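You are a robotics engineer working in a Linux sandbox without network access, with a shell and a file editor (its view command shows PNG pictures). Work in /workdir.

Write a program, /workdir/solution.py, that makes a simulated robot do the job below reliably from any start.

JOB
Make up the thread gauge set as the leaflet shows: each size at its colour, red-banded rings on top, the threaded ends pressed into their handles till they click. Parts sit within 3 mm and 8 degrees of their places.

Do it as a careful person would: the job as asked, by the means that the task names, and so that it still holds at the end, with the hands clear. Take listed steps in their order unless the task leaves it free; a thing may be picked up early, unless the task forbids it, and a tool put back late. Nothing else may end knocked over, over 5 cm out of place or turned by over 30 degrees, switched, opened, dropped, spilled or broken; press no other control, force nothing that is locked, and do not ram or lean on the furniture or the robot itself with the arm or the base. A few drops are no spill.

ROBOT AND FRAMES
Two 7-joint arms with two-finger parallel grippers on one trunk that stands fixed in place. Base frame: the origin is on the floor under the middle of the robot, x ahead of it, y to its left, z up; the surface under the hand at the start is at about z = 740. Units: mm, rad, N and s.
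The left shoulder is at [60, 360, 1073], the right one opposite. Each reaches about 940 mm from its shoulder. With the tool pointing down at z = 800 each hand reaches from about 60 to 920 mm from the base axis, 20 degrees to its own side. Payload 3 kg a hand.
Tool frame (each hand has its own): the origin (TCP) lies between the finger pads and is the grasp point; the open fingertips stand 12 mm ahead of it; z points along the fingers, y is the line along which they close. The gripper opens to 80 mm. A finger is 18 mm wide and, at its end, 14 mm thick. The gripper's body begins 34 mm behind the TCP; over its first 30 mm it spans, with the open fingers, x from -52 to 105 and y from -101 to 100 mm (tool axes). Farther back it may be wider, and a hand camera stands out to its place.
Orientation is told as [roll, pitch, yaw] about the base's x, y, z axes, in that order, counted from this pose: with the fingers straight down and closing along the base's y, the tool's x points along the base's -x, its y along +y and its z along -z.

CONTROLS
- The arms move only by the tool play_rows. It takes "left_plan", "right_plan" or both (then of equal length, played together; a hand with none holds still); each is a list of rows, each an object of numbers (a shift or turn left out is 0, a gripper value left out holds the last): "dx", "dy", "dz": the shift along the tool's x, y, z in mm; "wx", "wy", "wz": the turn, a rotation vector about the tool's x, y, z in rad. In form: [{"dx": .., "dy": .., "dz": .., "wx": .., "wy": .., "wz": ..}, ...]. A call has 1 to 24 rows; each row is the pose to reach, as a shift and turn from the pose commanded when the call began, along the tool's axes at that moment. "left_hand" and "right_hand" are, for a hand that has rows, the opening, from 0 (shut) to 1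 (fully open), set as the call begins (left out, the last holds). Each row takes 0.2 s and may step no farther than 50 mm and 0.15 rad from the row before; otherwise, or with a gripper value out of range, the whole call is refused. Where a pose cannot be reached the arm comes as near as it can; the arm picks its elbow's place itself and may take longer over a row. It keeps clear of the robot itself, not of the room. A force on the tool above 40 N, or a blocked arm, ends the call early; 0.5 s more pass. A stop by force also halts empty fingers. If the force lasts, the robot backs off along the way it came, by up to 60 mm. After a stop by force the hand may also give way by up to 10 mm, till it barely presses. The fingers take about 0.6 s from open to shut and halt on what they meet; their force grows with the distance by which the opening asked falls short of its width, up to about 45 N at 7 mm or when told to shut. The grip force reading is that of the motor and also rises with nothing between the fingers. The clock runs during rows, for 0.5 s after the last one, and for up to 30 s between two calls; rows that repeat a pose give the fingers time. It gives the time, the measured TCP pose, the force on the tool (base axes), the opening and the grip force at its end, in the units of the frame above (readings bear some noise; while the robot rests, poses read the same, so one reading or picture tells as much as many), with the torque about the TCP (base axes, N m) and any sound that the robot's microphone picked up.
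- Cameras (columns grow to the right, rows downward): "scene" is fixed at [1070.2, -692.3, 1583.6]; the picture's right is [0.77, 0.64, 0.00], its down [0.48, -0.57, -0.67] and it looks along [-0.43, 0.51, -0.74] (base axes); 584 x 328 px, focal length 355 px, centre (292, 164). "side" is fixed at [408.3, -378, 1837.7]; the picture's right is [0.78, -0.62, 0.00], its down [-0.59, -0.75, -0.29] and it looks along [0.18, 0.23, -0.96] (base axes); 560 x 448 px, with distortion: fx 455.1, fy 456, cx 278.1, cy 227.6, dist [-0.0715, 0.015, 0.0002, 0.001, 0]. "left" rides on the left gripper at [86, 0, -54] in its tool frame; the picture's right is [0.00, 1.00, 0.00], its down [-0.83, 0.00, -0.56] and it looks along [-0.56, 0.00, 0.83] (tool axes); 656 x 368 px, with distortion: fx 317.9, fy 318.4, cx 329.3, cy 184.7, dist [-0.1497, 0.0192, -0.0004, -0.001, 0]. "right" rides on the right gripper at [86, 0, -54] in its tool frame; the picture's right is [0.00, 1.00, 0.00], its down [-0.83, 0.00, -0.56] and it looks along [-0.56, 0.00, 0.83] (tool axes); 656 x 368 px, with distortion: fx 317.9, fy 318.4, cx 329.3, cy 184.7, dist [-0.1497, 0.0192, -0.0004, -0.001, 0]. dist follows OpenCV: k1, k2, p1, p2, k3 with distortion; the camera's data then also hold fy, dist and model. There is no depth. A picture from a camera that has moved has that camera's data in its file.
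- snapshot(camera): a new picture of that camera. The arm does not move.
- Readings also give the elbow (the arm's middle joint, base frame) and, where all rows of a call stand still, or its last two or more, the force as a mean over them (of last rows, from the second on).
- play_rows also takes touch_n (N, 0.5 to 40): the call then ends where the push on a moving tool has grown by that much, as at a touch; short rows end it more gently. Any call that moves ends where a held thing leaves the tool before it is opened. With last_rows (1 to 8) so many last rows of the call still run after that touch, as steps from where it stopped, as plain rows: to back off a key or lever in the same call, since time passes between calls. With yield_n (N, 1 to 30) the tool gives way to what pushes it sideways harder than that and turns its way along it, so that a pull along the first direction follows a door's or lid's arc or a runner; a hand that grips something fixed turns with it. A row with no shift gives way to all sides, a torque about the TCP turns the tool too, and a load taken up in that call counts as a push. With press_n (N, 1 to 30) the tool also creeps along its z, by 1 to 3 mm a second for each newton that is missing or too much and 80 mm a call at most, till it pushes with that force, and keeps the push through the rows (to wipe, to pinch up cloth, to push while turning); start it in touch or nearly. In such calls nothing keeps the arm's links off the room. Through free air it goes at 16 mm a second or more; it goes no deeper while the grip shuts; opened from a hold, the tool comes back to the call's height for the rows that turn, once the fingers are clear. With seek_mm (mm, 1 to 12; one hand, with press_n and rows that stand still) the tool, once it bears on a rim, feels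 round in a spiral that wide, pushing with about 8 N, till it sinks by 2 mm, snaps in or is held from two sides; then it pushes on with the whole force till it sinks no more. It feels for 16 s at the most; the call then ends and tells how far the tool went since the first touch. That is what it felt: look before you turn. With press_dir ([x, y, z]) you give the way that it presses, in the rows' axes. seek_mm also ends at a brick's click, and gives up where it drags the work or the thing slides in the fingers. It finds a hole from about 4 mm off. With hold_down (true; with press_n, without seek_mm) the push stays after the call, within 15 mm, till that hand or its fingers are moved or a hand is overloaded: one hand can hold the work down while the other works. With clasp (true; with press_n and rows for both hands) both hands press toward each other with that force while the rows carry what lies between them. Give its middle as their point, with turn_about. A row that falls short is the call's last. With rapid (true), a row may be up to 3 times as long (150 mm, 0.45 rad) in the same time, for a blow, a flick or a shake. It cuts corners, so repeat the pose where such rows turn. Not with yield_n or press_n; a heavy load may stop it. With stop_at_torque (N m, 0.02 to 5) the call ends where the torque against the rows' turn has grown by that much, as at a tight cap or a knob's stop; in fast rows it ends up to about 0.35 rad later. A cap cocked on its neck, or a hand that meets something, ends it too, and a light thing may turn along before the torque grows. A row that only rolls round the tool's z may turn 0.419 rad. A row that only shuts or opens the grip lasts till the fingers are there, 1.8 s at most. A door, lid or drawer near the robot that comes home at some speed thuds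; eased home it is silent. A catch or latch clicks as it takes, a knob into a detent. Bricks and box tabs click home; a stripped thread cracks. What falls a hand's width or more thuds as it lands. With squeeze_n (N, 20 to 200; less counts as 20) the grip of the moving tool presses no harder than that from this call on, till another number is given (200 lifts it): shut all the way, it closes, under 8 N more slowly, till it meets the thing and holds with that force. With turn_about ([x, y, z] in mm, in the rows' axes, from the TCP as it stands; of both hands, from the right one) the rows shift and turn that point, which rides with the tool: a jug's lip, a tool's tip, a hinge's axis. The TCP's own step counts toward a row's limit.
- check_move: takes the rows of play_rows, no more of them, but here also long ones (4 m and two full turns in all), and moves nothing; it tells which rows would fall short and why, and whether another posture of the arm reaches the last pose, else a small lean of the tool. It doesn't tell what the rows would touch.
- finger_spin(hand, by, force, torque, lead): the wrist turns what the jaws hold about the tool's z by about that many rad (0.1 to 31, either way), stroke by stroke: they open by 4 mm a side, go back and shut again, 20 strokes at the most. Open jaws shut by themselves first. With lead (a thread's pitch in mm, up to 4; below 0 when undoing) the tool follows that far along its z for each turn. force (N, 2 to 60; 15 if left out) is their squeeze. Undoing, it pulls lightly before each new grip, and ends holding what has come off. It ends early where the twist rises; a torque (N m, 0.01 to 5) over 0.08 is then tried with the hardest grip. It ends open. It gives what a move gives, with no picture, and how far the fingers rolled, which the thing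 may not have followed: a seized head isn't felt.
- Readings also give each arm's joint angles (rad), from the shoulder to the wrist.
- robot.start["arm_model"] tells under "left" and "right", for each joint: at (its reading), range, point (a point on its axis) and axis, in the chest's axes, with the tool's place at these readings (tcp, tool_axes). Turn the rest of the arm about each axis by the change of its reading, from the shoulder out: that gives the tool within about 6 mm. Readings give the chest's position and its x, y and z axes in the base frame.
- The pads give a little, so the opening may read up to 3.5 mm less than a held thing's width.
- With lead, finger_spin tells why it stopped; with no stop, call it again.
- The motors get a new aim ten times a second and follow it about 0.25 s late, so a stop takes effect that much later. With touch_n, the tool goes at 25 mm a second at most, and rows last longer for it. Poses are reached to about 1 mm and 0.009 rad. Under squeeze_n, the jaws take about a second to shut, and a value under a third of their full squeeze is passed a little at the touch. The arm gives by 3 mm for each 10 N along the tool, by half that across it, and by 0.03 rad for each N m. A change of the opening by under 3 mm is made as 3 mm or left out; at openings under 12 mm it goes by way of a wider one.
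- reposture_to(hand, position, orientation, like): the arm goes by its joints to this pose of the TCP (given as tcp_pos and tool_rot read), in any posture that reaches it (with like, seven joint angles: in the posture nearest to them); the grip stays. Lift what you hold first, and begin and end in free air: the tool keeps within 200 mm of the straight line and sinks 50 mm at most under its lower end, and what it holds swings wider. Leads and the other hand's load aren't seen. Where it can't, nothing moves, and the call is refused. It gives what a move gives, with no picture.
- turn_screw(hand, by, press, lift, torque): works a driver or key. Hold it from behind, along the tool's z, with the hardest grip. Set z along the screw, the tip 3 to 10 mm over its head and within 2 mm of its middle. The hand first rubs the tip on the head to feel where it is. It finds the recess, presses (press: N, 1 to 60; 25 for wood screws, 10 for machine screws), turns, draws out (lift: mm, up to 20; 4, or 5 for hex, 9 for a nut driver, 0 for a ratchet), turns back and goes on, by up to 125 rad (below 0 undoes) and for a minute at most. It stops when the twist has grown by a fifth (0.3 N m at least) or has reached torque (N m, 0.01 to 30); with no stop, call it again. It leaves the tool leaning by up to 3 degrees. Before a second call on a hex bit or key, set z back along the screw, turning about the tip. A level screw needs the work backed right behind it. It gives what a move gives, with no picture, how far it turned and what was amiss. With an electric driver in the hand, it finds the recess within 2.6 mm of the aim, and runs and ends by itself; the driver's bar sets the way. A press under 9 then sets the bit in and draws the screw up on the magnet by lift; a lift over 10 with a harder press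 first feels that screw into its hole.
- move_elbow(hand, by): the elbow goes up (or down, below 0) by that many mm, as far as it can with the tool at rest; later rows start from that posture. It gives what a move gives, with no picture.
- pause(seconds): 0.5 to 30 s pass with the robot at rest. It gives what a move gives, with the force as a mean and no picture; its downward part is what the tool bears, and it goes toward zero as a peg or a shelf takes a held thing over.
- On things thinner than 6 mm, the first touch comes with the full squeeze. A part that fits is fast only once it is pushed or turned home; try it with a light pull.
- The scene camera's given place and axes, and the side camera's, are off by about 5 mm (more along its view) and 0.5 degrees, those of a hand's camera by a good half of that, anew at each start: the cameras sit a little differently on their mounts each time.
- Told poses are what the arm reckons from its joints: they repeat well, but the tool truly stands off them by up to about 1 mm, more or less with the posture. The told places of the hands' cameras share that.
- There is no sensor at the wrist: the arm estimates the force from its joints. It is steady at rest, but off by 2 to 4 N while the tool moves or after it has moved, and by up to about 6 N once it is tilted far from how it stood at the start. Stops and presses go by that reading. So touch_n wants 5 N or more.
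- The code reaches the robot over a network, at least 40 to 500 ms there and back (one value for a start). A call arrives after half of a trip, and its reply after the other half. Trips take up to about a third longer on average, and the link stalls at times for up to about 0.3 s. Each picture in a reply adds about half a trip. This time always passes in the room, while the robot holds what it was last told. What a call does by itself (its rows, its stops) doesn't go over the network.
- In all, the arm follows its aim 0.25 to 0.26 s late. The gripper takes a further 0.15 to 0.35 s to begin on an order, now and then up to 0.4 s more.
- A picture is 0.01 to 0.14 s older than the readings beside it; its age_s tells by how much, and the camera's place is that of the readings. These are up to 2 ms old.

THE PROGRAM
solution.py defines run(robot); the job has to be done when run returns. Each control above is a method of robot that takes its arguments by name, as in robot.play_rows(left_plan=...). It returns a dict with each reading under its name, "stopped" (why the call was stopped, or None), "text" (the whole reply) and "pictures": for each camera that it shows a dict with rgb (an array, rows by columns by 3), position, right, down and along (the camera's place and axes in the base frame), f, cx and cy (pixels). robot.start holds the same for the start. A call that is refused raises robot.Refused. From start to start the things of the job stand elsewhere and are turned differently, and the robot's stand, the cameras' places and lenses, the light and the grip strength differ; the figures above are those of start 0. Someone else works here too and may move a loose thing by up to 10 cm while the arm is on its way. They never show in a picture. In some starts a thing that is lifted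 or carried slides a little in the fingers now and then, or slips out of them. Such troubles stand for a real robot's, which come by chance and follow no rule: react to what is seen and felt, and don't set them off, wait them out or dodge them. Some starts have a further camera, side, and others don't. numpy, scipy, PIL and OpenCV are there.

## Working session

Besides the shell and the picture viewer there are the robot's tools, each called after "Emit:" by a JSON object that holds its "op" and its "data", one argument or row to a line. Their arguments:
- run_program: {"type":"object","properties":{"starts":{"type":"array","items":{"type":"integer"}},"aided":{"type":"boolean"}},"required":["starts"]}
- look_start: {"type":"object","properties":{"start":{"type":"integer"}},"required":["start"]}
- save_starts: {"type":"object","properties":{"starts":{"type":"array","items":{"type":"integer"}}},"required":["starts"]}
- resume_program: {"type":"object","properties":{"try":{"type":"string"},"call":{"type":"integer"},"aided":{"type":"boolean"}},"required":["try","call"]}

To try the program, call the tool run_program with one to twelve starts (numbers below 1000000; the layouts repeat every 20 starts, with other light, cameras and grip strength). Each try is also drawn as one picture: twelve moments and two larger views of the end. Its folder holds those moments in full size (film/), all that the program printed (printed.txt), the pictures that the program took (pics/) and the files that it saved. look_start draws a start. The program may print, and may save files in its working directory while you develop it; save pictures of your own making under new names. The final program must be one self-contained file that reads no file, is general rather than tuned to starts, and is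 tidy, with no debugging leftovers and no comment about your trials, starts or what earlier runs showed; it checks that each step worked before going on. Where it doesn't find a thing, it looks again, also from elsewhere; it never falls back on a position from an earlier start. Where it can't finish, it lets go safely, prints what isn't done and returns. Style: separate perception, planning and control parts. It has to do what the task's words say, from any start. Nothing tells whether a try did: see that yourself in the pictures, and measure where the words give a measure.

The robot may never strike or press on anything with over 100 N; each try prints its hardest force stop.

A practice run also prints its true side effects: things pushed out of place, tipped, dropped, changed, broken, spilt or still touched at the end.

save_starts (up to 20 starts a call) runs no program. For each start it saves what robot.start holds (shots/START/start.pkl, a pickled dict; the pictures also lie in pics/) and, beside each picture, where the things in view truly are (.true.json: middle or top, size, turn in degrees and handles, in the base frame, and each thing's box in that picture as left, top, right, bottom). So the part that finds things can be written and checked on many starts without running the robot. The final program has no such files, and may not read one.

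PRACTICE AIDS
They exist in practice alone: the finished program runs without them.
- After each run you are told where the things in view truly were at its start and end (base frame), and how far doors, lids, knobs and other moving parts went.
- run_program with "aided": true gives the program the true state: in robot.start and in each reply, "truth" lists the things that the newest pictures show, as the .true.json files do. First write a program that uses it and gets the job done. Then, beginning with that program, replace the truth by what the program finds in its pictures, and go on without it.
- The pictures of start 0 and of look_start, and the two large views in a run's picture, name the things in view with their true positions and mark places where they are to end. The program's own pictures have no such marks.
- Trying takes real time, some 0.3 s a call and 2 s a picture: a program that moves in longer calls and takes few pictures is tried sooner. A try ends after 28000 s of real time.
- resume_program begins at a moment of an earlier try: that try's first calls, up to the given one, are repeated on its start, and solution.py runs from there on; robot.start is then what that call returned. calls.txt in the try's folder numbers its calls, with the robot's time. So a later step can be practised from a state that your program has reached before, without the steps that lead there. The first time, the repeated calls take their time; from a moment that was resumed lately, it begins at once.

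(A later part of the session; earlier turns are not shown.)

```bash
cd /workdir && cat src/70_hands.py
```

```text
# ======================================================================================
# Control: looking, picking, putting and pressing
# ======================================================================================

class Setback(Exception):
    """A step didn't work out."""


class NoRoom(Setback):
    """No grasp fits between a part and what is around it."""


@dataclass
class Hold:
    """A part between the fingers: the plan for it, the tool's pose in the part's frame, and the width felt."""

    part: Part
    plan: Transfer
    grasp: Pose
    width: float


class Hands:
    """The steps that the job is made of. Each checks its own outcome."""

    TOUCH = 8.0

    def __init__(self, rig, scene):
        self.rig, self.scene, self.hold = rig, scene, None

    # ---- getting about

    def travel(self, arm, goal, gap=None, load=NO_LOAD, terrain=None):
        terrain = terrain or Terrain(self.scene)
        for _ in range(3):
            waypoints = flight(arm, terrain, goal, max(arm.gap, gap or 0), load)
            if gap is not None and not arm.is_at(waypoints[0]):
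                self.rig.move(arm, waypoints[0])
            if self.rig.move(arm, *waypoints, gap=gap):
                return True
            if self.rig.stopped:
                break
            self.rig.raise_elbow(arm)
        return False

    def park(self, arm):
        spot = Pose(np.array([380, 470 * arm.chain.sign, 1060.0]), TOOL_DOWN)
        if not arm.is_at(spot, 20, 0.3):
            self.travel(arm, spot, 80)
            self.rig.raise_elbow(arm)

    def look_at(self, point, distance=190, yaw=0.0):
        """A picture of a point from the hand on its side."""
        arm, terrain = self.rig.arms[int(self.scene.stand.local(point)[1] < 0)], Terrain(self.scene)
        self.park(self.rig.other(arm))
        for goal in viewpoints(arm, terrain, point, distance, yaw=yaw)[:3]:
            if self.travel(arm, goal, 80, terrain=terrain):
                break
        self.rig.raise_elbow(arm)
        return self.rig.look(arm)

    def overview(self, x, pitch):
        """One picture of the whole table from each hand."""
        routes = {}
        for arm in self.rig.arms:
            raised = Pose(np.r_[arm.pose.pos[:2], max(arm.pose.pos[2], 1060)], arm.pose.rot)
            routes[arm] = arm.route([raised, Pose(np.array([x, 200 * arm.chain.sign, 1150.0]), oriented([0, pitch, 0], 0))], rest=1)
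        self.rig.play(routes, 80)
        return [self.rig.look(arm) for arm in self.rig.arms]

    def sweep(self, spots, pitch):
        """Pictures of spots in the stand's frame, by the left hand, and of their mirror images, by the right."""
        terrain, views = Terrain(self.scene), []
        for x, y in spots:
            routes = {}
            for arm in self.rig.arms:
                goals = viewpoints(arm, terrain, self.scene.stand.world((x, y * arm.chain.sign, MAT_Z)), 270, pitch)
                if goals:
                    routes[arm] = arm.route(flight(arm, terrain, goals[0], 80), rest=1)
            if routes:
                self.rig.play(routes, 80)
            views += [self.rig.look(arm) for arm in routes]
        return views

    def lower(self, arm, goal, step=10):
        """Goes down to a pose, slowly at the last and feeling for contact, and tells how far above it the tool stays."""
        for force in (self.TOUCH, self.TOUCH + 3):
            stages = [goal.shifted(lift * UP) for lift in (4.5, 3, 1.5) if lift < arm.pose.pos[2] - goal.pos[2]]
            self.rig.play({arm: arm.route([*stages, goal], step)}, touch_n=force)
            if arm.pose.pos[2] - goal.pos[2] < 1.2 or self.rig.slipped:
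                break
        return arm.pose.pos[2] - goal.pos[2]

    def withdraw(self, arm):
        self.rig.move(arm, hover_over(Terrain(self.scene), arm.pose, arm.gap, 35), step=25)

    # ---- picking

    def approach(self, part, plan):
        """Hovers over the grasp and looks once more. False if the part doesn't show there."""
        arm, terrain = plan.arm, Terrain(self.scene)
        self.park(self.rig.other(arm))
        if not self.travel(arm, hover_over(terrain, part.pose * plan.grasp, plan.opening, 40), plan.opening, terrain=terrain):
            part.failed_grasps.append(plan.grasp)
            raise Setback("the arm didn't get above it")
        return self.scene.review(part, self.rig.look(arm))

    def pick(self, part, plan):
        """Takes the part from the hover and lifts it."""
        arm, goal = plan.arm, part.pose * plan.grasp
        self.rig.slipped = self.rig.clicked = False
        self.rig.move(arm, Pose(np.r_[goal.pos[:2], arm.pose.pos[2] - 8], goal.rot))
        short = self.lower(arm, goal)
        if short > 3.5:
            part.failed_grasps.append(plan.grasp)
            self.withdraw(arm)
            raise Setback("the fingers met something on the way down")
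        self.rig.grip(arm, 0)
        self.check_width(part, plan)
        strayed = plan.grasp.local(part.pose.local(arm.pose.pos)) * [1, 0, 1] * (short < 1.2)
        self.hold = Hold(part, plan, Pose(plan.grasp.world(strayed), plan.grasp.rot), arm.gap)
        part.squared, part.clicked = plan.width == part.width, False
        self.rig.move(arm, arm.pose.shifted(24 * UP), step=8)
        part.forget()
        self.check_hold()

    def check_width(self, part, plan):
        """Lets go again unless the fingers have shut on something as wide as the part."""
        arm = plan.arm
        across_end = part.kind == "end" and plan.width <= part.width
        felt, play = (arm.gap + 1.3, 1.4) if across_end else (arm.gap, 3.2)
        if -play < felt - plan.width < 1.4:
            return
        self.rig.grip(arm, plan.opening)
        self.withdraw(arm)
        if not (across_end and self.scene.take_for_other_size(part, felt / plan.width)):
            part.failed_grasps.append(plan.grasp)
        raise Setback(f"the fingers shut on {felt:.0f} mm instead of {plan.width:.0f} mm")

    def check_hold(self):
        hold, arm = self.hold, self.hold.plan.arm
        if self.rig.slipped or arm.gap < 0.8 * hold.width - 1:
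            hold.part.last_seen, self.hold = np.r_[arm.pose.pos[:2], MAT_Z], None
            self.rig.move(arm, arm.pose.shifted(70 * UP), step=25)
            raise Setback("it slipped out of the fingers")

    # ---- putting

    def carry(self, target, least):
        """Brings the held part above a target."""
        hold, terrain = self.hold, Terrain(self.scene)
        load = hold.grasp.local(np.concatenate([piece.skin(5) for piece in hold.part.pieces if piece.high - piece.low > 1]))
        load = np.r_[load, load + 8 * unit(-UP @ (target * hold.grasp).rot)]
        arrived = self.travel(hold.plan.arm, hover_over(terrain, target * hold.grasp, hold.width, least, load), load=load, terrain=terrain)
        self.check_hold()
        return arrived

    def release(self):
        hold, arm, self.hold = self.hold, self.hold.plan.arm, None
        hold.part.put(arm.pose * hold.grasp.inverse())
        self.rig.grip(arm, hold.width + 2 * RELEASE_PLAY + 1)
        self.withdraw(arm)

    def set_down(self, targets):
        """Lays the held part on the first of some free spots that the arm gets to, or else right below the hand."""
        arm = self.hold.plan.arm
        target = next((target for target in targets if self.carry(target, 20)), None)
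        goal = target * self.hold.grasp if target else Pose(np.r_[arm.pose.pos[:2], TABLE_Z], arm.pose.rot)
        if self.lower(arm, goal) > 2.5:
            self.rig.press(arm, 7)
        self.release()

    def lay_down(self, first=()):
        """Sets the held part aside, if there is one."""
        if self.hold:
            self.set_down([*first, *places_to_lay(self.scene, self.hold.part, self.hold.plan)[:3]])

    def turn_over(self):
        """Passes a ring that is held by its underside to the other hand, which lays it down face up."""
        hold, giver = self.hold, self.hold.plan.arm
        taker, back = self.rig.other(giver), Pose(-70 * UP, np.eye(3))
        ring, grasp = meeting(giver, taker, hold.part, hold.grasp)
        if self.carry(ring, 0) and self.travel(taker, ring * grasp * back, 80):
            self.rig.move(taker, giver.pose * hold.grasp.inverse() * grasp, step=10, touch_n=self.TOUCH)
            self.rig.grip(taker, 0)
        if abs(taker.gap - hold.width) < 3:
            self.hold = Hold(hold.part, replace(hold.plan, arm=taker, source=ORIGIN), grasp, taker.gap)
        free = self.rig.other(self.hold.plan.arm)
        self.rig.grip(free, 80)
        self.rig.move(free, free.pose * back, step=15)
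        self.park(free)
        self.lay_down()

    def sight_in(self):
        """Sees from the hover how the part is held and where its seat is, and gives the tool's pose for seating it."""
        hold, scene = self.hold, self.scene
        part, arm = hold.part, hold.plan.arm
        view, spin = self.rig.look(arm), scene.seat_of(part).rot.T @ hold.plan.target.rot
        hold.grasp = held_as(part, hold.grasp, view)
        carried = [part.body(arm.pose * hold.grasp.inverse())]
        scene.refit_stand([view], carried)
        if part.kind == "end":
            scene.refit(scene.part("handle", part.index), view, carried, thorough=False)
        seat = scene.seat_of(part)
        return Pose(seat.pos, seat.rot @ spin) * hold.grasp

    def insert(self):
        """Lowers the held part onto its peg or into its hole, and lets go."""
        part, plan = self.hold.part, self.hold.plan
        arm, entry = plan.arm, part.entry()

        def is_in(share):
            self.check_hold()
            return arm.pose.pos[2] - goal.pos[2] < share * entry or (part.kind == "end" and self.rig.clicked)

        for spiral in (3, 6):
            if not self.carry(plan.target, entry + 15):
                break
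            goal = self.sight_in()
            above = goal.shifted((entry + 5) * UP)
            self.rig.move(arm, above)
            if not arm.is_at(above, 0.4, 0.006):
                self.rig.move(arm, above)
            self.rig.move(arm, goal, step=4, touch_n=self.TOUCH)
            if not is_in(0.12):
                self.rig.press(arm, 9)
            if not is_in(0.6):
                self.rig.press(arm, 10, seek_mm=spiral)
            if is_in(0.6):
                return self.release()
            self.rig.move(arm, arm.pose.shifted(15 * UP), step=8)
        part.failed_grasps.append(plan.grasp)
        raise Setback("it didn't go in")

    def press_home(self, end):
        """Presses an end that stands in its handle with the shut fingers, till it clicks."""
        top = self.scene.seat_of(end).pos + (end.length / 2 - UNPRESSED) * UP
        terrain, side = Terrain(self.scene, end), int(self.scene.stand.local(top)[1] < 0)
        for arm in self.rig.arms[side], self.rig.arms[1 - side]:
            home = pressing_pose(arm, terrain, top)
            self.park(self.rig.other(arm))
            if home and self.travel(arm, home.shifted(22 * UP), 0):
                break
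        else:
            raise Setback("no hand got above it")
        self.rig.move(arm, home, step=4, touch_n=self.TOUCH)
        for force in (20, 28):
            self.rig.press(arm, force, 8)
            if arm.pose.pos[2] - home.pos[2] < (0.8 if self.rig.clicked else -4):
                break
        if not self.rig.clicked and arm.pose.pos[2] > home.pos[2] - 4:
            self.rig.move(arm, home.shifted(-11 * UP), step=1, touch_n=34)
        proud = arm.pose.pos[2] - home.pos[2]
        end.clicked |= self.rig.clicked
        self.rig.move(arm, home.shifted(35 * UP), step=12)
        if not -4 < proud < (3 if end.clicked else 1.5):
            raise Setback("it didn't click home")
```

```bash
cd /workdir && cat src/80_job.py
```

```text
# ======================================================================================
# The job
# ======================================================================================

class Job:
    """Puts the parts in place stage by stage, and does over what didn't work."""

    MOST_SETBACKS = 10
    YAWS = (0.0, 0.8, -0.8)
    OVERVIEWS = ((420, 0.25), (520, 0.15), (340, 0.4))
    SWEEPS = (((-140, 190), (-140, 430), (0, 430), (120, 420), (120, 190), (0, 190)),
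              ((-200, 180), (-190, 350), (-150, 520), (40, 520), (190, 480), (170, 310), (170, 170), (60, 290), (-60, 290), (-40, 160)))

    def __init__(self, robot):
        self.rig, self.scene = Rig(robot), Scene()
        self.hands = Hands(self.rig, self.scene)
        self.calibrated = False

    # ---- finding things

    def survey(self):
        """Finds the stand and all loose parts, looking again from elsewhere for those that don't show."""
        scene = self.scene
        for x, pitch in self.OVERVIEWS:
            views = self.hands.overview(x, pitch)
            if stand := find_stand(views):
                scene.move_stand(stand)
                break
        if scene.stand is None:
            return
        scene.leaflet = scene.leaflet or find_leaflet(views, scene.stand)
        for spots, pitch in zip(self.SWEEPS, (0.3, 0.5)):
            views += self.hands.sweep(spots, pitch)
            if not self.calibrated:
                self.calibrate(views)
            scene.refit_stand(views[2:])
            scene.survey(views)
            if all(part.pose for part in scene.parts):
                break

    def calibrate(self, views):
        for arm in self.rig.arms:
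            own = [view for view in views if view.arm is arm]
            greys = np.array([view.finger_colour() for view in own])
            arm.balance = np.median(greys[:, 1:2] / greys, 0).astype(np.float32)
            stand, arm.mount = calibrate(self.scene.fixture(), own[1:])
            self.scene.move_stand(stand)
            for view in own:
                view.place(arm.mount)
        self.calibrated = True

    def seek(self, part):
        """Looks for a part around where it last was, from two sides."""
        centre = np.r_[part.last_seen[:2], MAT_Z + 15]
        views = [self.hands.look_at(centre, 260, yaw + 0.25 * (part.setbacks % 3 - 1)) for yaw in self.YAWS[1:]]
        self.scene.refit_stand(views)
        self.scene.search(views, [part], centre, np.array([180, 180]))

    def confirm(self, part, side=0):
        """Whether a close look shows a part where it is thought to be."""
        if part.pose is None:
            return False
        yaw = self.YAWS[(part.setbacks + side) % len(self.YAWS)]
        return self.scene.review(part, self.hands.look_at(part.pose.pos, yaw=yaw))

    def locate(self, part):
        """Makes sure of where a part is. If it has gone, seeks it nearby and then everywhere."""
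        if self.confirm(part):
            return
        if part.last_seen is not None:
            self.seek(part)
            if self.confirm(part, 1):
                return
        self.survey()
        if not (self.confirm(part) or self.confirm(part, 2)):
            part.false_places += [part.pose.pos] if part.pose else []
            raise Setback("it wasn't found")

    def sits_well(self, part):
        """Whether a look from one of three sides shows a part in its seat."""
        return any(self.confirm(part, side) and self.scene.is_seated(part) for side in range(3))

    # ---- moving a part

    def choose(self, part, to_seat):
        """The best plan that the robot expects to reach."""
        plans = left = Mover(self.scene, part).plans(self.rig.arms, to_seat)
        if not plans:
            raise NoRoom("there is no room to take it")
        for _ in range(15):
            plan = left[0]
            self.hands.park(self.rig.other(plan.arm))
            take, put = part.pose * plan.grasp, plan.target * plan.grasp
            if self.rig.reaches(plan.arm, [take.shifted(60 * UP), take, take.shifted(80 * UP), put.shifted(60 * UP), put]):
                return plan
            if not (left := [other for other in left if not other.resembles(plan)]):
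                break
        return plans[0]

    def take(self, part, to_seat=True):
        """Picks up a part that has just been located, planning anew if a last look shows it elsewhere."""
        doubted = None
        for attempt in range(4):
            plan, planned = self.choose(part, to_seat), part.pose
            if self.hands.approach(part, plan) or (doubted and np.linalg.norm(doubted.pos - planned.pos) < 4):
                off = offset(part.pose, planned)
                if attempt > 1 or (np.linalg.norm(off[:3]) < 3 and np.linalg.norm(off[3:]) < 0.12):
                    return self.hands.pick(part, plan)
            else:
                doubted = planned
                self.locate(part)
        raise Setback("its pose stayed uncertain")

    def bring_to_seat(self, part):
        """Takes a part to its seat, by way of a free spot if no grasp leads there at once."""
        for _ in range(4):
            self.take(part)
            plan = self.hands.hold.plan
            if plan.to_seat:
                return self.hands.insert()
            if is_face_down(plan.source):
                self.hands.turn_over()
            else:
                self.hands.lay_down([plan.target])
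            self.locate(part)
        raise Setback("no grasp leads to its seat")

    def set_aside(self, part):
        self.locate(part)
        part.placed = False
        self.take(part, to_seat=False)
        self.hands.lay_down([self.hands.hold.plan.target])

    def make_room(self, part):
        """Sets one of a part's loose neighbours aside, or digs it out from among the seated parts."""
        if self.scene.is_on_stand(part):
            while (near := self.scene.liftable(part)) and not Mover(self.scene, part).plans(self.rig.arms, False):
                self.set_aside(near[0])
            self.set_aside(part)
        elif near := self.scene.neighbours(part, 130):
            self.set_aside(near[part.setbacks % len(near)])

    def put_in_place(self, part):
        self.rig.clicked = False
        self.locate(part)
        if not self.scene.is_seated(part):
            try:
                self.bring_to_seat(part)
            except NoRoom:
                self.make_room(part)
                raise
        if part.kind == "end":
            if not self.rig.clicked and not self.sits_well(part):
                raise Setback("it doesn't stand in its handle")
            self.hands.press_home(part)
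        if not self.sits_well(part):
            raise Setback("it doesn't sit right")
        part.placed, part.views = True, []

    # ---- the order of the work

    def next_part(self):
        """The part to do next: of the earliest stage, and lying ones first, as they need room at the stand."""
        def can_go_on(part):
            below = self.scene.below(part)
            return part.setbacks < self.MOST_SETBACKS and (below is None or below.placed)

        def rank(part):
            stands, stage = part.pose is None or is_upright(part.pose), KINDS.index(part.kind)
            return stage, not self.scene.is_on_stand(part), part.setbacks // 2, stands, part.index * (-1) ** stage

        return min(filter(can_go_on, self.scene.loose_parts()), key=rank, default=None)

    def empty_hand(self):
        try:
            self.hands.lay_down()
        except Setback as setback:
            print(f"While setting a part aside: {setback}.")

    def recover(self, part):
        """Empties the hand after a setback and takes a fresh look: at the part, or now and then at everything."""
        part.setbacks += 1
        self.empty_hand()
        if part.setbacks % 3 == 0:
            return self.survey()
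        for one in self.scene.loose_parts():
            if one.last_seen is not None and (one is part or one.pose is None and one.setbacks < self.MOST_SETBACKS):
                self.seek(one)

    def inspect(self):
        """Looks each stack over from the top down; parts that have left their seats count as loose again."""
        for part in filter(self.scene.below, self.scene.parts):
            while part and not (part.placed and self.sits_well(part)):
                if part.placed:
                    print(f"{part.name}: it has left its seat.")
                    part.placed, part.setbacks = False, part.setbacks + 1
                part = self.scene.below(part)

    def work(self):
        while self.next_part():
            while part := self.next_part():
                try:
                    self.put_in_place(part)
                except Setback as setback:
                    print(f"{part.name}: {setback}.")
                    self.recover(part)
            self.inspect()

    def run(self):
        self.survey()
        if self.scene.stand is None:
            print("Not done: the stand wasn't found, so no part is in its place.")
            return
        try:
            self.work()
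        finally:
            self.empty_hand()
            for arm in self.rig.arms:
                self.hands.park(arm)
            left = [part.name for part in self.scene.loose_parts()]
            print("Not done: " + ", ".join(left) + "." if left else "The set is made up.")


def run(robot):
    Job(robot).run()
```

View /workdir/runs/026_start67/film.png

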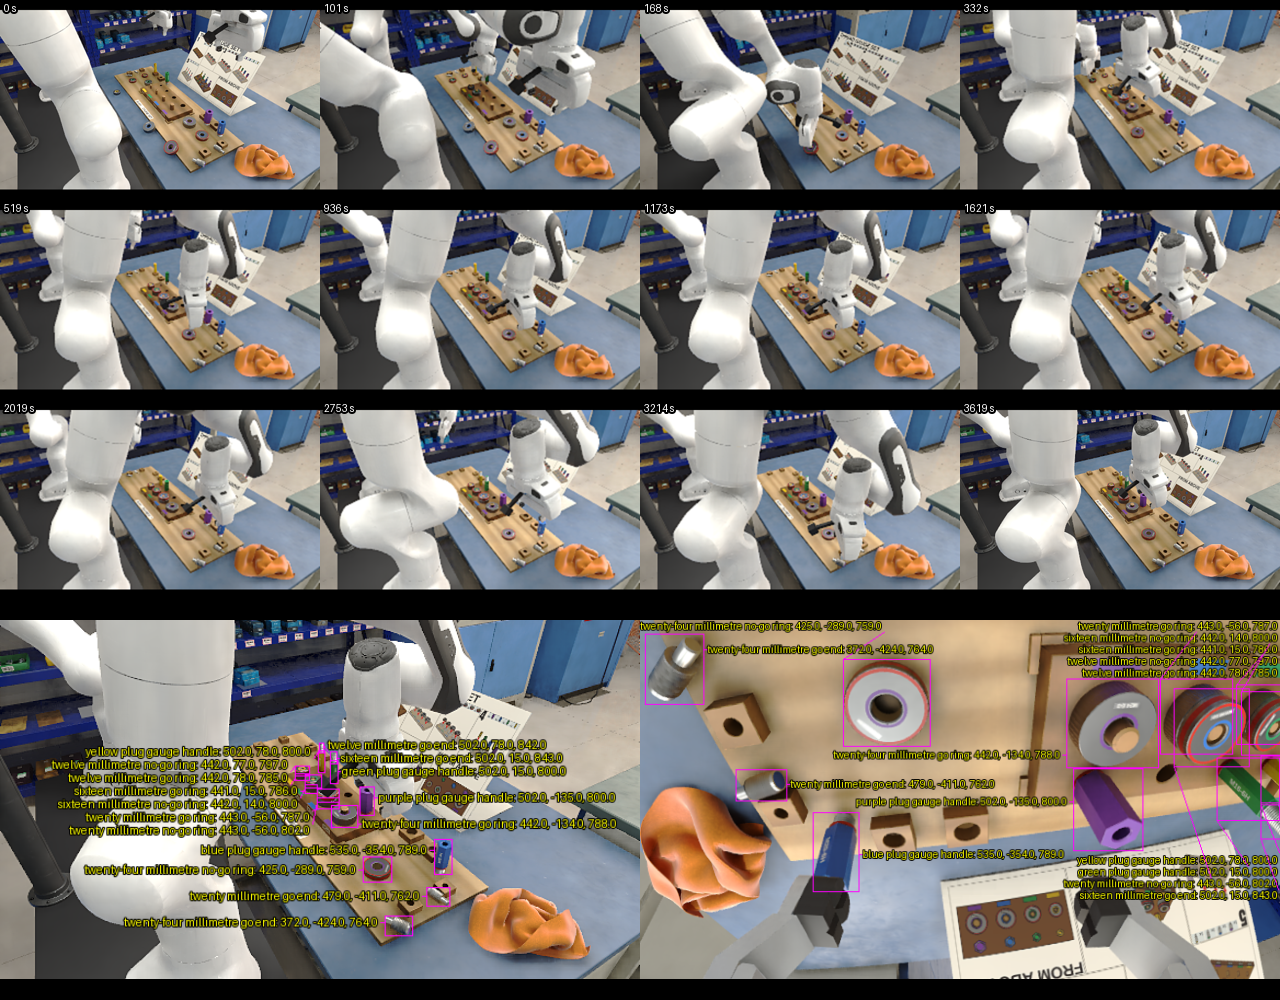

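```bash
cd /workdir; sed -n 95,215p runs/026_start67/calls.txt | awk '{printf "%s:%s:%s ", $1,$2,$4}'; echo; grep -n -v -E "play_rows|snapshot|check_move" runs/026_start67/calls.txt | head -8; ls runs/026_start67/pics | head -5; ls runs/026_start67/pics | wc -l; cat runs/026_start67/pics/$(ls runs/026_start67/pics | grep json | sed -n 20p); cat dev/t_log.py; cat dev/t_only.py
```

```text
95:154.0:play_rows 96:157.3:play_rows 97:157.4:snapshot 98:160.1:play_rows 99:160.1:snapshot 100:161.4:check_move 101:161.5:check_move 102:161.6:check_move 103:161.6:check_move 104:161.7:check_move 105:161.8:check_move 106:161.8:check_move 107:161.9:check_move 108:161.9:check_move 109:162.0:check_move 110:162.1:check_move 111:162.2:check_move 112:162.2:check_move 113:162.3:check_move 114:162.3:check_move 115:168.2:play_rows 116:169.9:play_rows 117:170.8:move_elbow 118:172.2:play_rows 119:173.0:move_elbow 120:174.4:play_rows 121:175.3:move_elbow 122:180.8:play_rows 123:182.8:move_elbow 124:182.9:snapshot 125:187.3:play_rows 126:187.4:snapshot 127:192.8:play_rows 128:192.9:snapshot 129:194.2:check_move 130:194.2:check_move 131:194.3:check_move 132:194.4:check_move 133:194.5:check_move 134:194.5:check_move 135:194.6:check_move 136:194.7:check_move 137:194.7:check_move 138:198.9:play_rows 139:199.0:snapshot 140:200.4:play_rows 141:202.7:play_rows 142:204.2:play_rows 143:205.6:play_rows 144:208.3:play_rows 145:209.7:play_rows 146:211.1:play_rows 147:212.8:play_rows 148:214.2:play_rows 149:215.7:play_rows 150:217.4:play_rows 151:218.8:play_rows 152:220.1:play_rows 153:223.5:play_rows 154:225.0:play_rows 155:226.6:play_rows 156:228.5:play_rows 157:229.6:play_rows 158:231.1:play_rows 159:232.9:play_rows 160:234.1:play_rows 161:236.1:play_rows 162:237.4:play_rows 163:238.8:play_rows 164:240.2:play_rows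 165:241.6:play_rows 166:242.9:play_rows 167:244.3:play_rows 168:245.7:play_rows 169:247.1:play_rows 170:247.1:snapshot 171:248.9:play_rows 172:250.3:play_rows 173:251.7:play_rows 174:253.0:play_rows 175:254.4:play_rows 176:255.8:play_rows 177:257.2:play_rows 178:258.5:play_rows 179:259.9:play_rows 180:260.0:snapshot 181:262.5:play_rows 182:263.9:play_rows 183:265.3:play_rows 184:266.6:play_rows 185:268.0:play_rows 186:269.4:play_rows 187:270.8:play_rows 188:272.1:play_rows 189:273.5:play_rows 190:273.6:snapshot 191:274.7:check_move 192:274.8:check_move 193:274.8:check_move 194:274.9:check_move 195:275.0:check_move 196:275.0:check_move 197:275.1:check_move 198:275.2:check_move 199:275.2:check_move 200:277.9:play_rows 201:278.0:snapshot 202:279.7:play_rows 203:282.0:play_rows 204:284.1:play_rows 205:285.2:play_rows 206:288.6:play_rows 207:288.6:snapshot 208:289.6:play_rows 209:290.4:play_rows 210:291.7:play_rows 211:293.1:play_rows 212:294.2:play_rows 213:296.3:play_rows 214:297.7:play_rows 215:299.1:play_rows 
117:117 170.8 s move_elbow
119:119 173.0 s move_elbow
121:121 175.3 s move_elbow
123:123 182.8 s move_elbow
233:233 323.4 s move_elbow
235:235 325.7 s move_elbow
237:237 327.9 s move_elbow
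238:238 328.8 s move_elbow
000_left.json
000_left.png
000_right.json
000_right.png
000_scene.json
1152
{"position": [228.2, 231.7, 865.1], "right": [0.6989, 0.7152, -0.0019], "down": [0.6604, -0.6444, 0.3856], "along": [0.2746, -0.2708, -0.9227], "f": 317.9, "cx": 329.3, "cy": 184.7, "fy": 318.4, "dist": [-0.1497, 0.0192, -0.0004, -0.001, 0], "model": "radial", "age_s": 0.073}# ---- development logging (not part of the final program)
import pickle,time,traceback,os,io
cv2.setNumThreads(1)
np.set_printoptions(precision=1,suppress=True,linewidth=200)
_NUM={'twelve':12,'sixteen':16,'twenty':20,'twenty-four':24,'yellow':12,'green':16,'blue':20,'purple':24}
def _name(n):
    if n.split()[0] not in _NUM: return n
    return 'M%d '%_NUM[n.split()[0]]+('handle' if 'handle' in n else 'end' if n.endswith('end') else 'no-go ring' if 'no-go' in n else 'go ring')
class _Spy:
    def __init__(s,robot):
        s.r=robot; s.start=robot.start; s.Refused=robot.Refused; s.T={}; s.n=0; s.t0=time.time(); s.f=open('log.txt','w',buffering=1); s.pic=0; s.clock=0; s.see(robot.start)
        if 'arm_model' not in s.start: s.start={**s.start,'arm_model':pickle.load(open('/workdir/data/s0.pkl','rb'))['start']['arm_model']}
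    def see(s,o):
        for t in o.get('truth') or []: s.T[_name(t['name'])]=t
        s.clock=o.get('clock',s.clock)
    def __getattr__(s,k):
        def call(**kw):
            o=getattr(s.r,k)(**kw); s.see(o); s.n+=1; s.last=o
            if k=='check_move' and 'fall short' in o['text']: s.log('   check:',o['text'][:260].replace('\n',' '))
            if k not in('snapshot','check_move'):
                side='left' if 'left_plan' in kw or kw.get('hand')=='left' else 'right'
                opts={a:b for a,b in kw.items() if a in('touch_n','press_n','seek_mm','by')}
                if opts or o['stopped'] or o.get('heard') or 'short' in o['text']:
                    extra=[l for l in o['text'].split('\n') if 'short' in l or 'seek' in l or 'since' in l]
                    s.log('   ',k[:4],side[0],opts,np.array(o[side+'_tcp_pos']),'F',np.array(o[side+'_force']),'g',o[side+'_finger_gap'],(o['stopped'] or '')[:110],o.get('heard') or '',' '.join(extra)[:200])
            return o
        return call
    def log(s,*a): print('%d %.0f'%(s.n,time.time()-s.t0),*a,file=s.f)
    def err(s,part,pose):
        t=s.T.get(part.name)
        if pose is None: return 'None'
        if t is None: return '%s t%.0f'%(pose.pos,np.degrees(tilt_of(pose)))
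        return 'err %s t%.0f/%d'%(pose.pos-t['centre'],np.degrees(tilt_of(pose)),t['tilt'])
def _wrap(cls,name,after=None,before=None):
    f=getattr(cls,name) if cls else globals()[name]
    def g(*a,**k):
        if before: before(*a,**k)
        r=f(*a,**k)
        if after: after(r,*a,**k)
        return r
    if cls: setattr(cls,name,g)
    else: globals()[name]=g
def run(robot):
    S=_Spy(robot); J=Job(S); os.makedirs('v',exist_ok=True); sc=J.scene
    def dump(view,rig,arm):
        p=dict(S.last['pictures'][arm.side]); p['rgb']=cv2.imencode('.png',p['rgb'])[1]; view.n=S.n
        pickle.dump(dict(pic=p,side=arm.side,pose=arm.pose.__dict__,gap=arm.gap,mount=arm.mount.__dict__,balance=arm.balance,truth=dict(S.T),joints=arm.joints,
            stand=sc.stand and sc.stand.__dict__,parts={q.name:(q.pose and q.pose.__dict__,q.placed) for q in sc.parts}),open('v/%04d.pkl'%S.n,'wb'))
    _wrap(Rig,'look',dump)
    def off(p): return p.pose is None or p.name in S.T and np.linalg.norm(p.pose.pos-S.T[p.name]['centre'])>3
    _wrap(Scene,'survey',lambda r,*a:S.log('SURVEY',sc.stand.pos,[(p.name,S.err(p,p.pose)) for p in sc.loose_parts() if off(p)]))
    _wrap(Job,'seek',lambda r,j,p:S.log('  SEEK',p.name,S.err(p,p.pose)))
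    _wrap(Job,'put_in_place',before=lambda j,p:S.log('==',p.name,'clock',S.clock))
    _wrap(Job,'inspect',before=lambda j:S.log('== INSPECT clock',S.clock))
    _wrap(Job,'make_room',before=lambda j,p:S.log('  MAKE ROOM'))
    M={}
    def best(r,s,p,*a,**k): M.setdefault(p.name,[]).append(round(float(r.merit),2))
    _wrap(Scene,'best_sighting',best)
    def rev(r,s,p,v): S.log('  review',p.name,r,M.get(p.name),S.err(p,p.pose),'seat',p.pose.pos-sc.stand.world(p.seat()) if sc.is_over_seat(p,p.pose) else '','yaw %s'%S.T.get(p.name,{}).get('yaw') if p.kind=='handle' else '')
    _wrap(Scene,'review',rev,before=lambda *a:M.clear())
    def plan(r,j,p,*a):
        if r: t=r.target*r.grasp; S.log('  plan',p.name,r.arm.side,'seat' if r.to_seat else 'ASIDE','c%.1f b%.0f o%.1f w%.1f h%.0f az%.0f'%(r.cost,np.degrees(np.arctan2(r.grasp.rot[2,0],-r.grasp.rot[2,2])),(r.opening-r.width)/2,r.width,r.grasp.pos[2],np.degrees(np.arctan2(t.rot[1,0],t.rot[0,0]))))
    _wrap(Job,'choose',plan)
    _wrap(Hands,'pick',lambda r,h,p,pl:S.log('  picked gap',pl.arm.gap,'q',pl.arm.joints))
    G={}
    def sighted(r,h):
        a,p,g,new=h.hold.plan.arm,h.hold.part,G['g'],h.hold.grasp; d=new.inverse().pos-g.inverse().pos
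        S.log('  sight_in shift',d,'rot',np.degrees(rotvec_of(new.rot.T@g.rot)),S.err(p,a.pose*new.inverse()),'goal',r.pos,'stand',sc.stand.pos,'q',a.joints)
        pickle.dump(dict(part=p.name,grasp=g.__dict__,new=new.__dict__,target=(r*new.inverse()).__dict__),open('v/%04d.in'%S.n,'wb'))
    _wrap(Hands,'sight_in',sighted,before=lambda h:G.update(g=h.hold.grasp))
    _wrap(Hands,'set_down',before=lambda h,t:S.log('  set_down',h.hold.part.name,t[0].pos if len(t) else None))
    _wrap(Hands,'press_home',lambda r,h,p:S.log('  pressed',p.clicked))
    init=Setback.__init__
    def said(e,m): init(e,m); S.log('  SETBACK',m)
    Setback.__init__=said
    try: J.run()
    except Exception: S.log(traceback.format_exc()); print('CRASH')
    import resource; S.log('END',S.clock,'MB',resource.getrusage(0).ru_maxrss//1000,'cpu',round(time.process_time()))
ONLY='M16 go ring'
# ---- development logging (not part of the final program)
import pickle,time,traceback,os,io
cv2.setNumThreads(1)
np.set_printoptions(precision=1,suppress=True,linewidth=200)
_NUM={'twelve':12,'sixteen':16,'twenty':20,'twenty-four':24,'yellow':12,'green':16,'blue':20,'purple':24}
def _name(n):
    if n.split()[0] not in _NUM: return n
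    return 'M%d '%_NUM[n.split()[0]]+('handle' if 'handle' in n else 'end' if n.endswith('end') else 'no-go ring' if 'no-go' in n else 'go ring')
class _Spy:
    def __init__(s,robot):
        s.r=robot; s.start=robot.start; s.Refused=robot.Refused; s.T={}; s.n=0; s.t0=time.time(); s.f=open('log.txt','w',buffering=1); s.pic=0; s.clock=0; s.see(robot.start)
        if 'arm_model' not in s.start: s.start={**s.start,'arm_model':pickle.load(open('/workdir/data/s0.pkl','rb'))['start']['arm_model']}
    def see(s,o):
        for t in o.get('truth') or []: s.T[_name(t['name'])]=t
        s.clock=o.get('clock',s.clock)
    def __getattr__(s,k):
        def call(**kw):
            o=getattr(s.r,k)(**kw); s.see(o); s.n+=1; s.last=o
            if k=='check_move' and 'fall short' in o['text']: s.log('   check:',o['text'][:260].replace('\n',' '))
            if k not in('snapshot','check_move'):
                side='left' if 'left_plan' in kw or kw.get('hand')=='left' else 'right'
                opts={a:b for a,b in kw.items() if a in('touch_n','press_n','seek_mm','by')}
                if opts or o['stopped'] or o.get('heard') or 'short' in o['text']:
                    extra=[l for l in o['text'].split('\n') if 'short' in l or 'seek' in l or 'since' in l]
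                    s.log('   ',k[:4],side[0],opts,np.array(o[side+'_tcp_pos']),'F',np.array(o[side+'_force']),'g',o[side+'_finger_gap'],(o['stopped'] or '')[:110],o.get('heard') or '',' '.join(extra)[:200])
            return o
        return call
    def log(s,*a): print('%d %.0f'%(s.n,time.time()-s.t0),*a,file=s.f)
    def err(s,part,pose):
        t=s.T.get(part.name)
        if pose is None: return 'None'
        if t is None: return '%s t%.0f'%(pose.pos,np.degrees(tilt_of(pose)))
        return 'err %s t%.0f/%d'%(pose.pos-t['centre'],np.degrees(tilt_of(pose)),t['tilt'])
def _wrap(cls,name,after=None,before=None):
    f=getattr(cls,name) if cls else globals()[name]
    def g(*a,**k):
        if before: before(*a,**k)
        r=f(*a,**k)
        if after: after(r,*a,**k)
        return r
    if cls: setattr(cls,name,g)
    else: globals()[name]=g
def run(robot):
    S=_Spy(robot); J=Job(S); os.makedirs('v',exist_ok=True); sc=J.scene
    def dump(view,rig,arm):
        p=dict(S.last['pictures'][arm.side]); p['rgb']=cv2.imencode('.png',p['rgb'])[1]; view.n=S.n
        pickle.dump(dict(pic=p,side=arm.side,pose=arm.pose.__dict__,gap=arm.gap,mount=arm.mount.__dict__,balance=arm.balance,truth=dict(S.T),joints=arm.joints,
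            stand=sc.stand and sc.stand.__dict__,parts={q.name:(q.pose and q.pose.__dict__,q.placed) for q in sc.parts}),open('v/%04d.pkl'%S.n,'wb'))
    _wrap(Rig,'look',dump)
    def off(p): return p.pose is None or p.name in S.T and np.linalg.norm(p.pose.pos-S.T[p.name]['centre'])>3
    _wrap(Scene,'survey',lambda r,*a:S.log('SURVEY',sc.stand.pos,[(p.name,S.err(p,p.pose)) for p in sc.loose_parts() if off(p)]))
    _wrap(Job,'seek',lambda r,j,p:S.log('  SEEK',p.name,S.err(p,p.pose)))
    _wrap(Job,'put_in_place',before=lambda j,p:S.log('==',p.name,'clock',S.clock))
    _wrap(Job,'inspect',before=lambda j:S.log('== INSPECT clock',S.clock))
    _wrap(Job,'make_room',before=lambda j,p:S.log('  MAKE ROOM'))
    M={}
    def best(r,s,p,*a,**k): M.setdefault(p.name,[]).append(round(float(r.merit),2))
    _wrap(Scene,'best_sighting',best)
    def rev(r,s,p,v): S.log('  review',p.name,r,M.get(p.name),S.err(p,p.pose),'seat',p.pose.pos-sc.stand.world(p.seat()) if sc.is_over_seat(p,p.pose) else '','yaw %s'%S.T.get(p.name,{}).get('yaw') if p.kind=='handle' else '')
    _wrap(Scene,'review',rev,before=lambda *a:M.clear())
    def plan(r,j,p,*a):
        if r: t=r.target*r.grasp; S.log('  plan',p.name,r.arm.side,'seat' if r.to_seat else 'ASIDE','c%.1f b%.0f o%.1f w%.1f h%.0f az%.0f'%(r.cost,np.degrees(np.arctan2(r.grasp.rot[2,0],-r.grasp.rot[2,2])),(r.opening-r.width)/2,r.width,r.grasp.pos[2],np.degrees(np.arctan2(t.rot[1,0],t.rot[0,0]))))
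    _wrap(Job,'choose',plan)
    _wrap(Hands,'pick',lambda r,h,p,pl:S.log('  picked gap',pl.arm.gap,'q',pl.arm.joints))
    G={}
    def sighted(r,h):
        a,p,g,new=h.hold.plan.arm,h.hold.part,G['g'],h.hold.grasp; d=new.inverse().pos-g.inverse().pos
        S.log('  sight_in shift',d,'rot',np.degrees(rotvec_of(new.rot.T@g.rot)),S.err(p,a.pose*new.inverse()),'goal',r.pos,'stand',sc.stand.pos,'q',a.joints)
        pickle.dump(dict(part=p.name,grasp=g.__dict__,new=new.__dict__,target=(r*new.inverse()).__dict__),open('v/%04d.in'%S.n,'wb'))
    _wrap(Hands,'sight_in',sighted,before=lambda h:G.update(g=h.hold.grasp))
    _wrap(Hands,'set_down',before=lambda h,t:S.log('  set_down',h.hold.part.name,t[0].pos if len(t) else None))
    _wrap(Hands,'press_home',lambda r,h,p:S.log('  pressed',p.clicked))
    init=Setback.__init__
    def said(e,m): init(e,m); S.log('  SETBACK',m)
    Setback.__init__=said
    def work(j):
        p=next(q for q in sc.parts if q.name==ONLY)
        for q in sc.parts:
            if q.pose and q is not p and sc.is_seated(q): q.placed=True
        S.log('placed',[q.name for q in sc.parts if q.placed])
        while not p.placed and p.setbacks<4:
            try:
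                if sc.below(p) and not sc.below(p).placed: j.put_in_place(sc.below(p))
                j.put_in_place(p)
            except Setback: j.recover(p)
    Job.work=work
    try: J.run()
    except Exception: S.log(traceback.format_exc()); print('CRASH')
    import resource; S.log('END',S.clock,'MB',resource.getrusage(0).ru_maxrss//1000,'cpu',round(time.process_time()))
```

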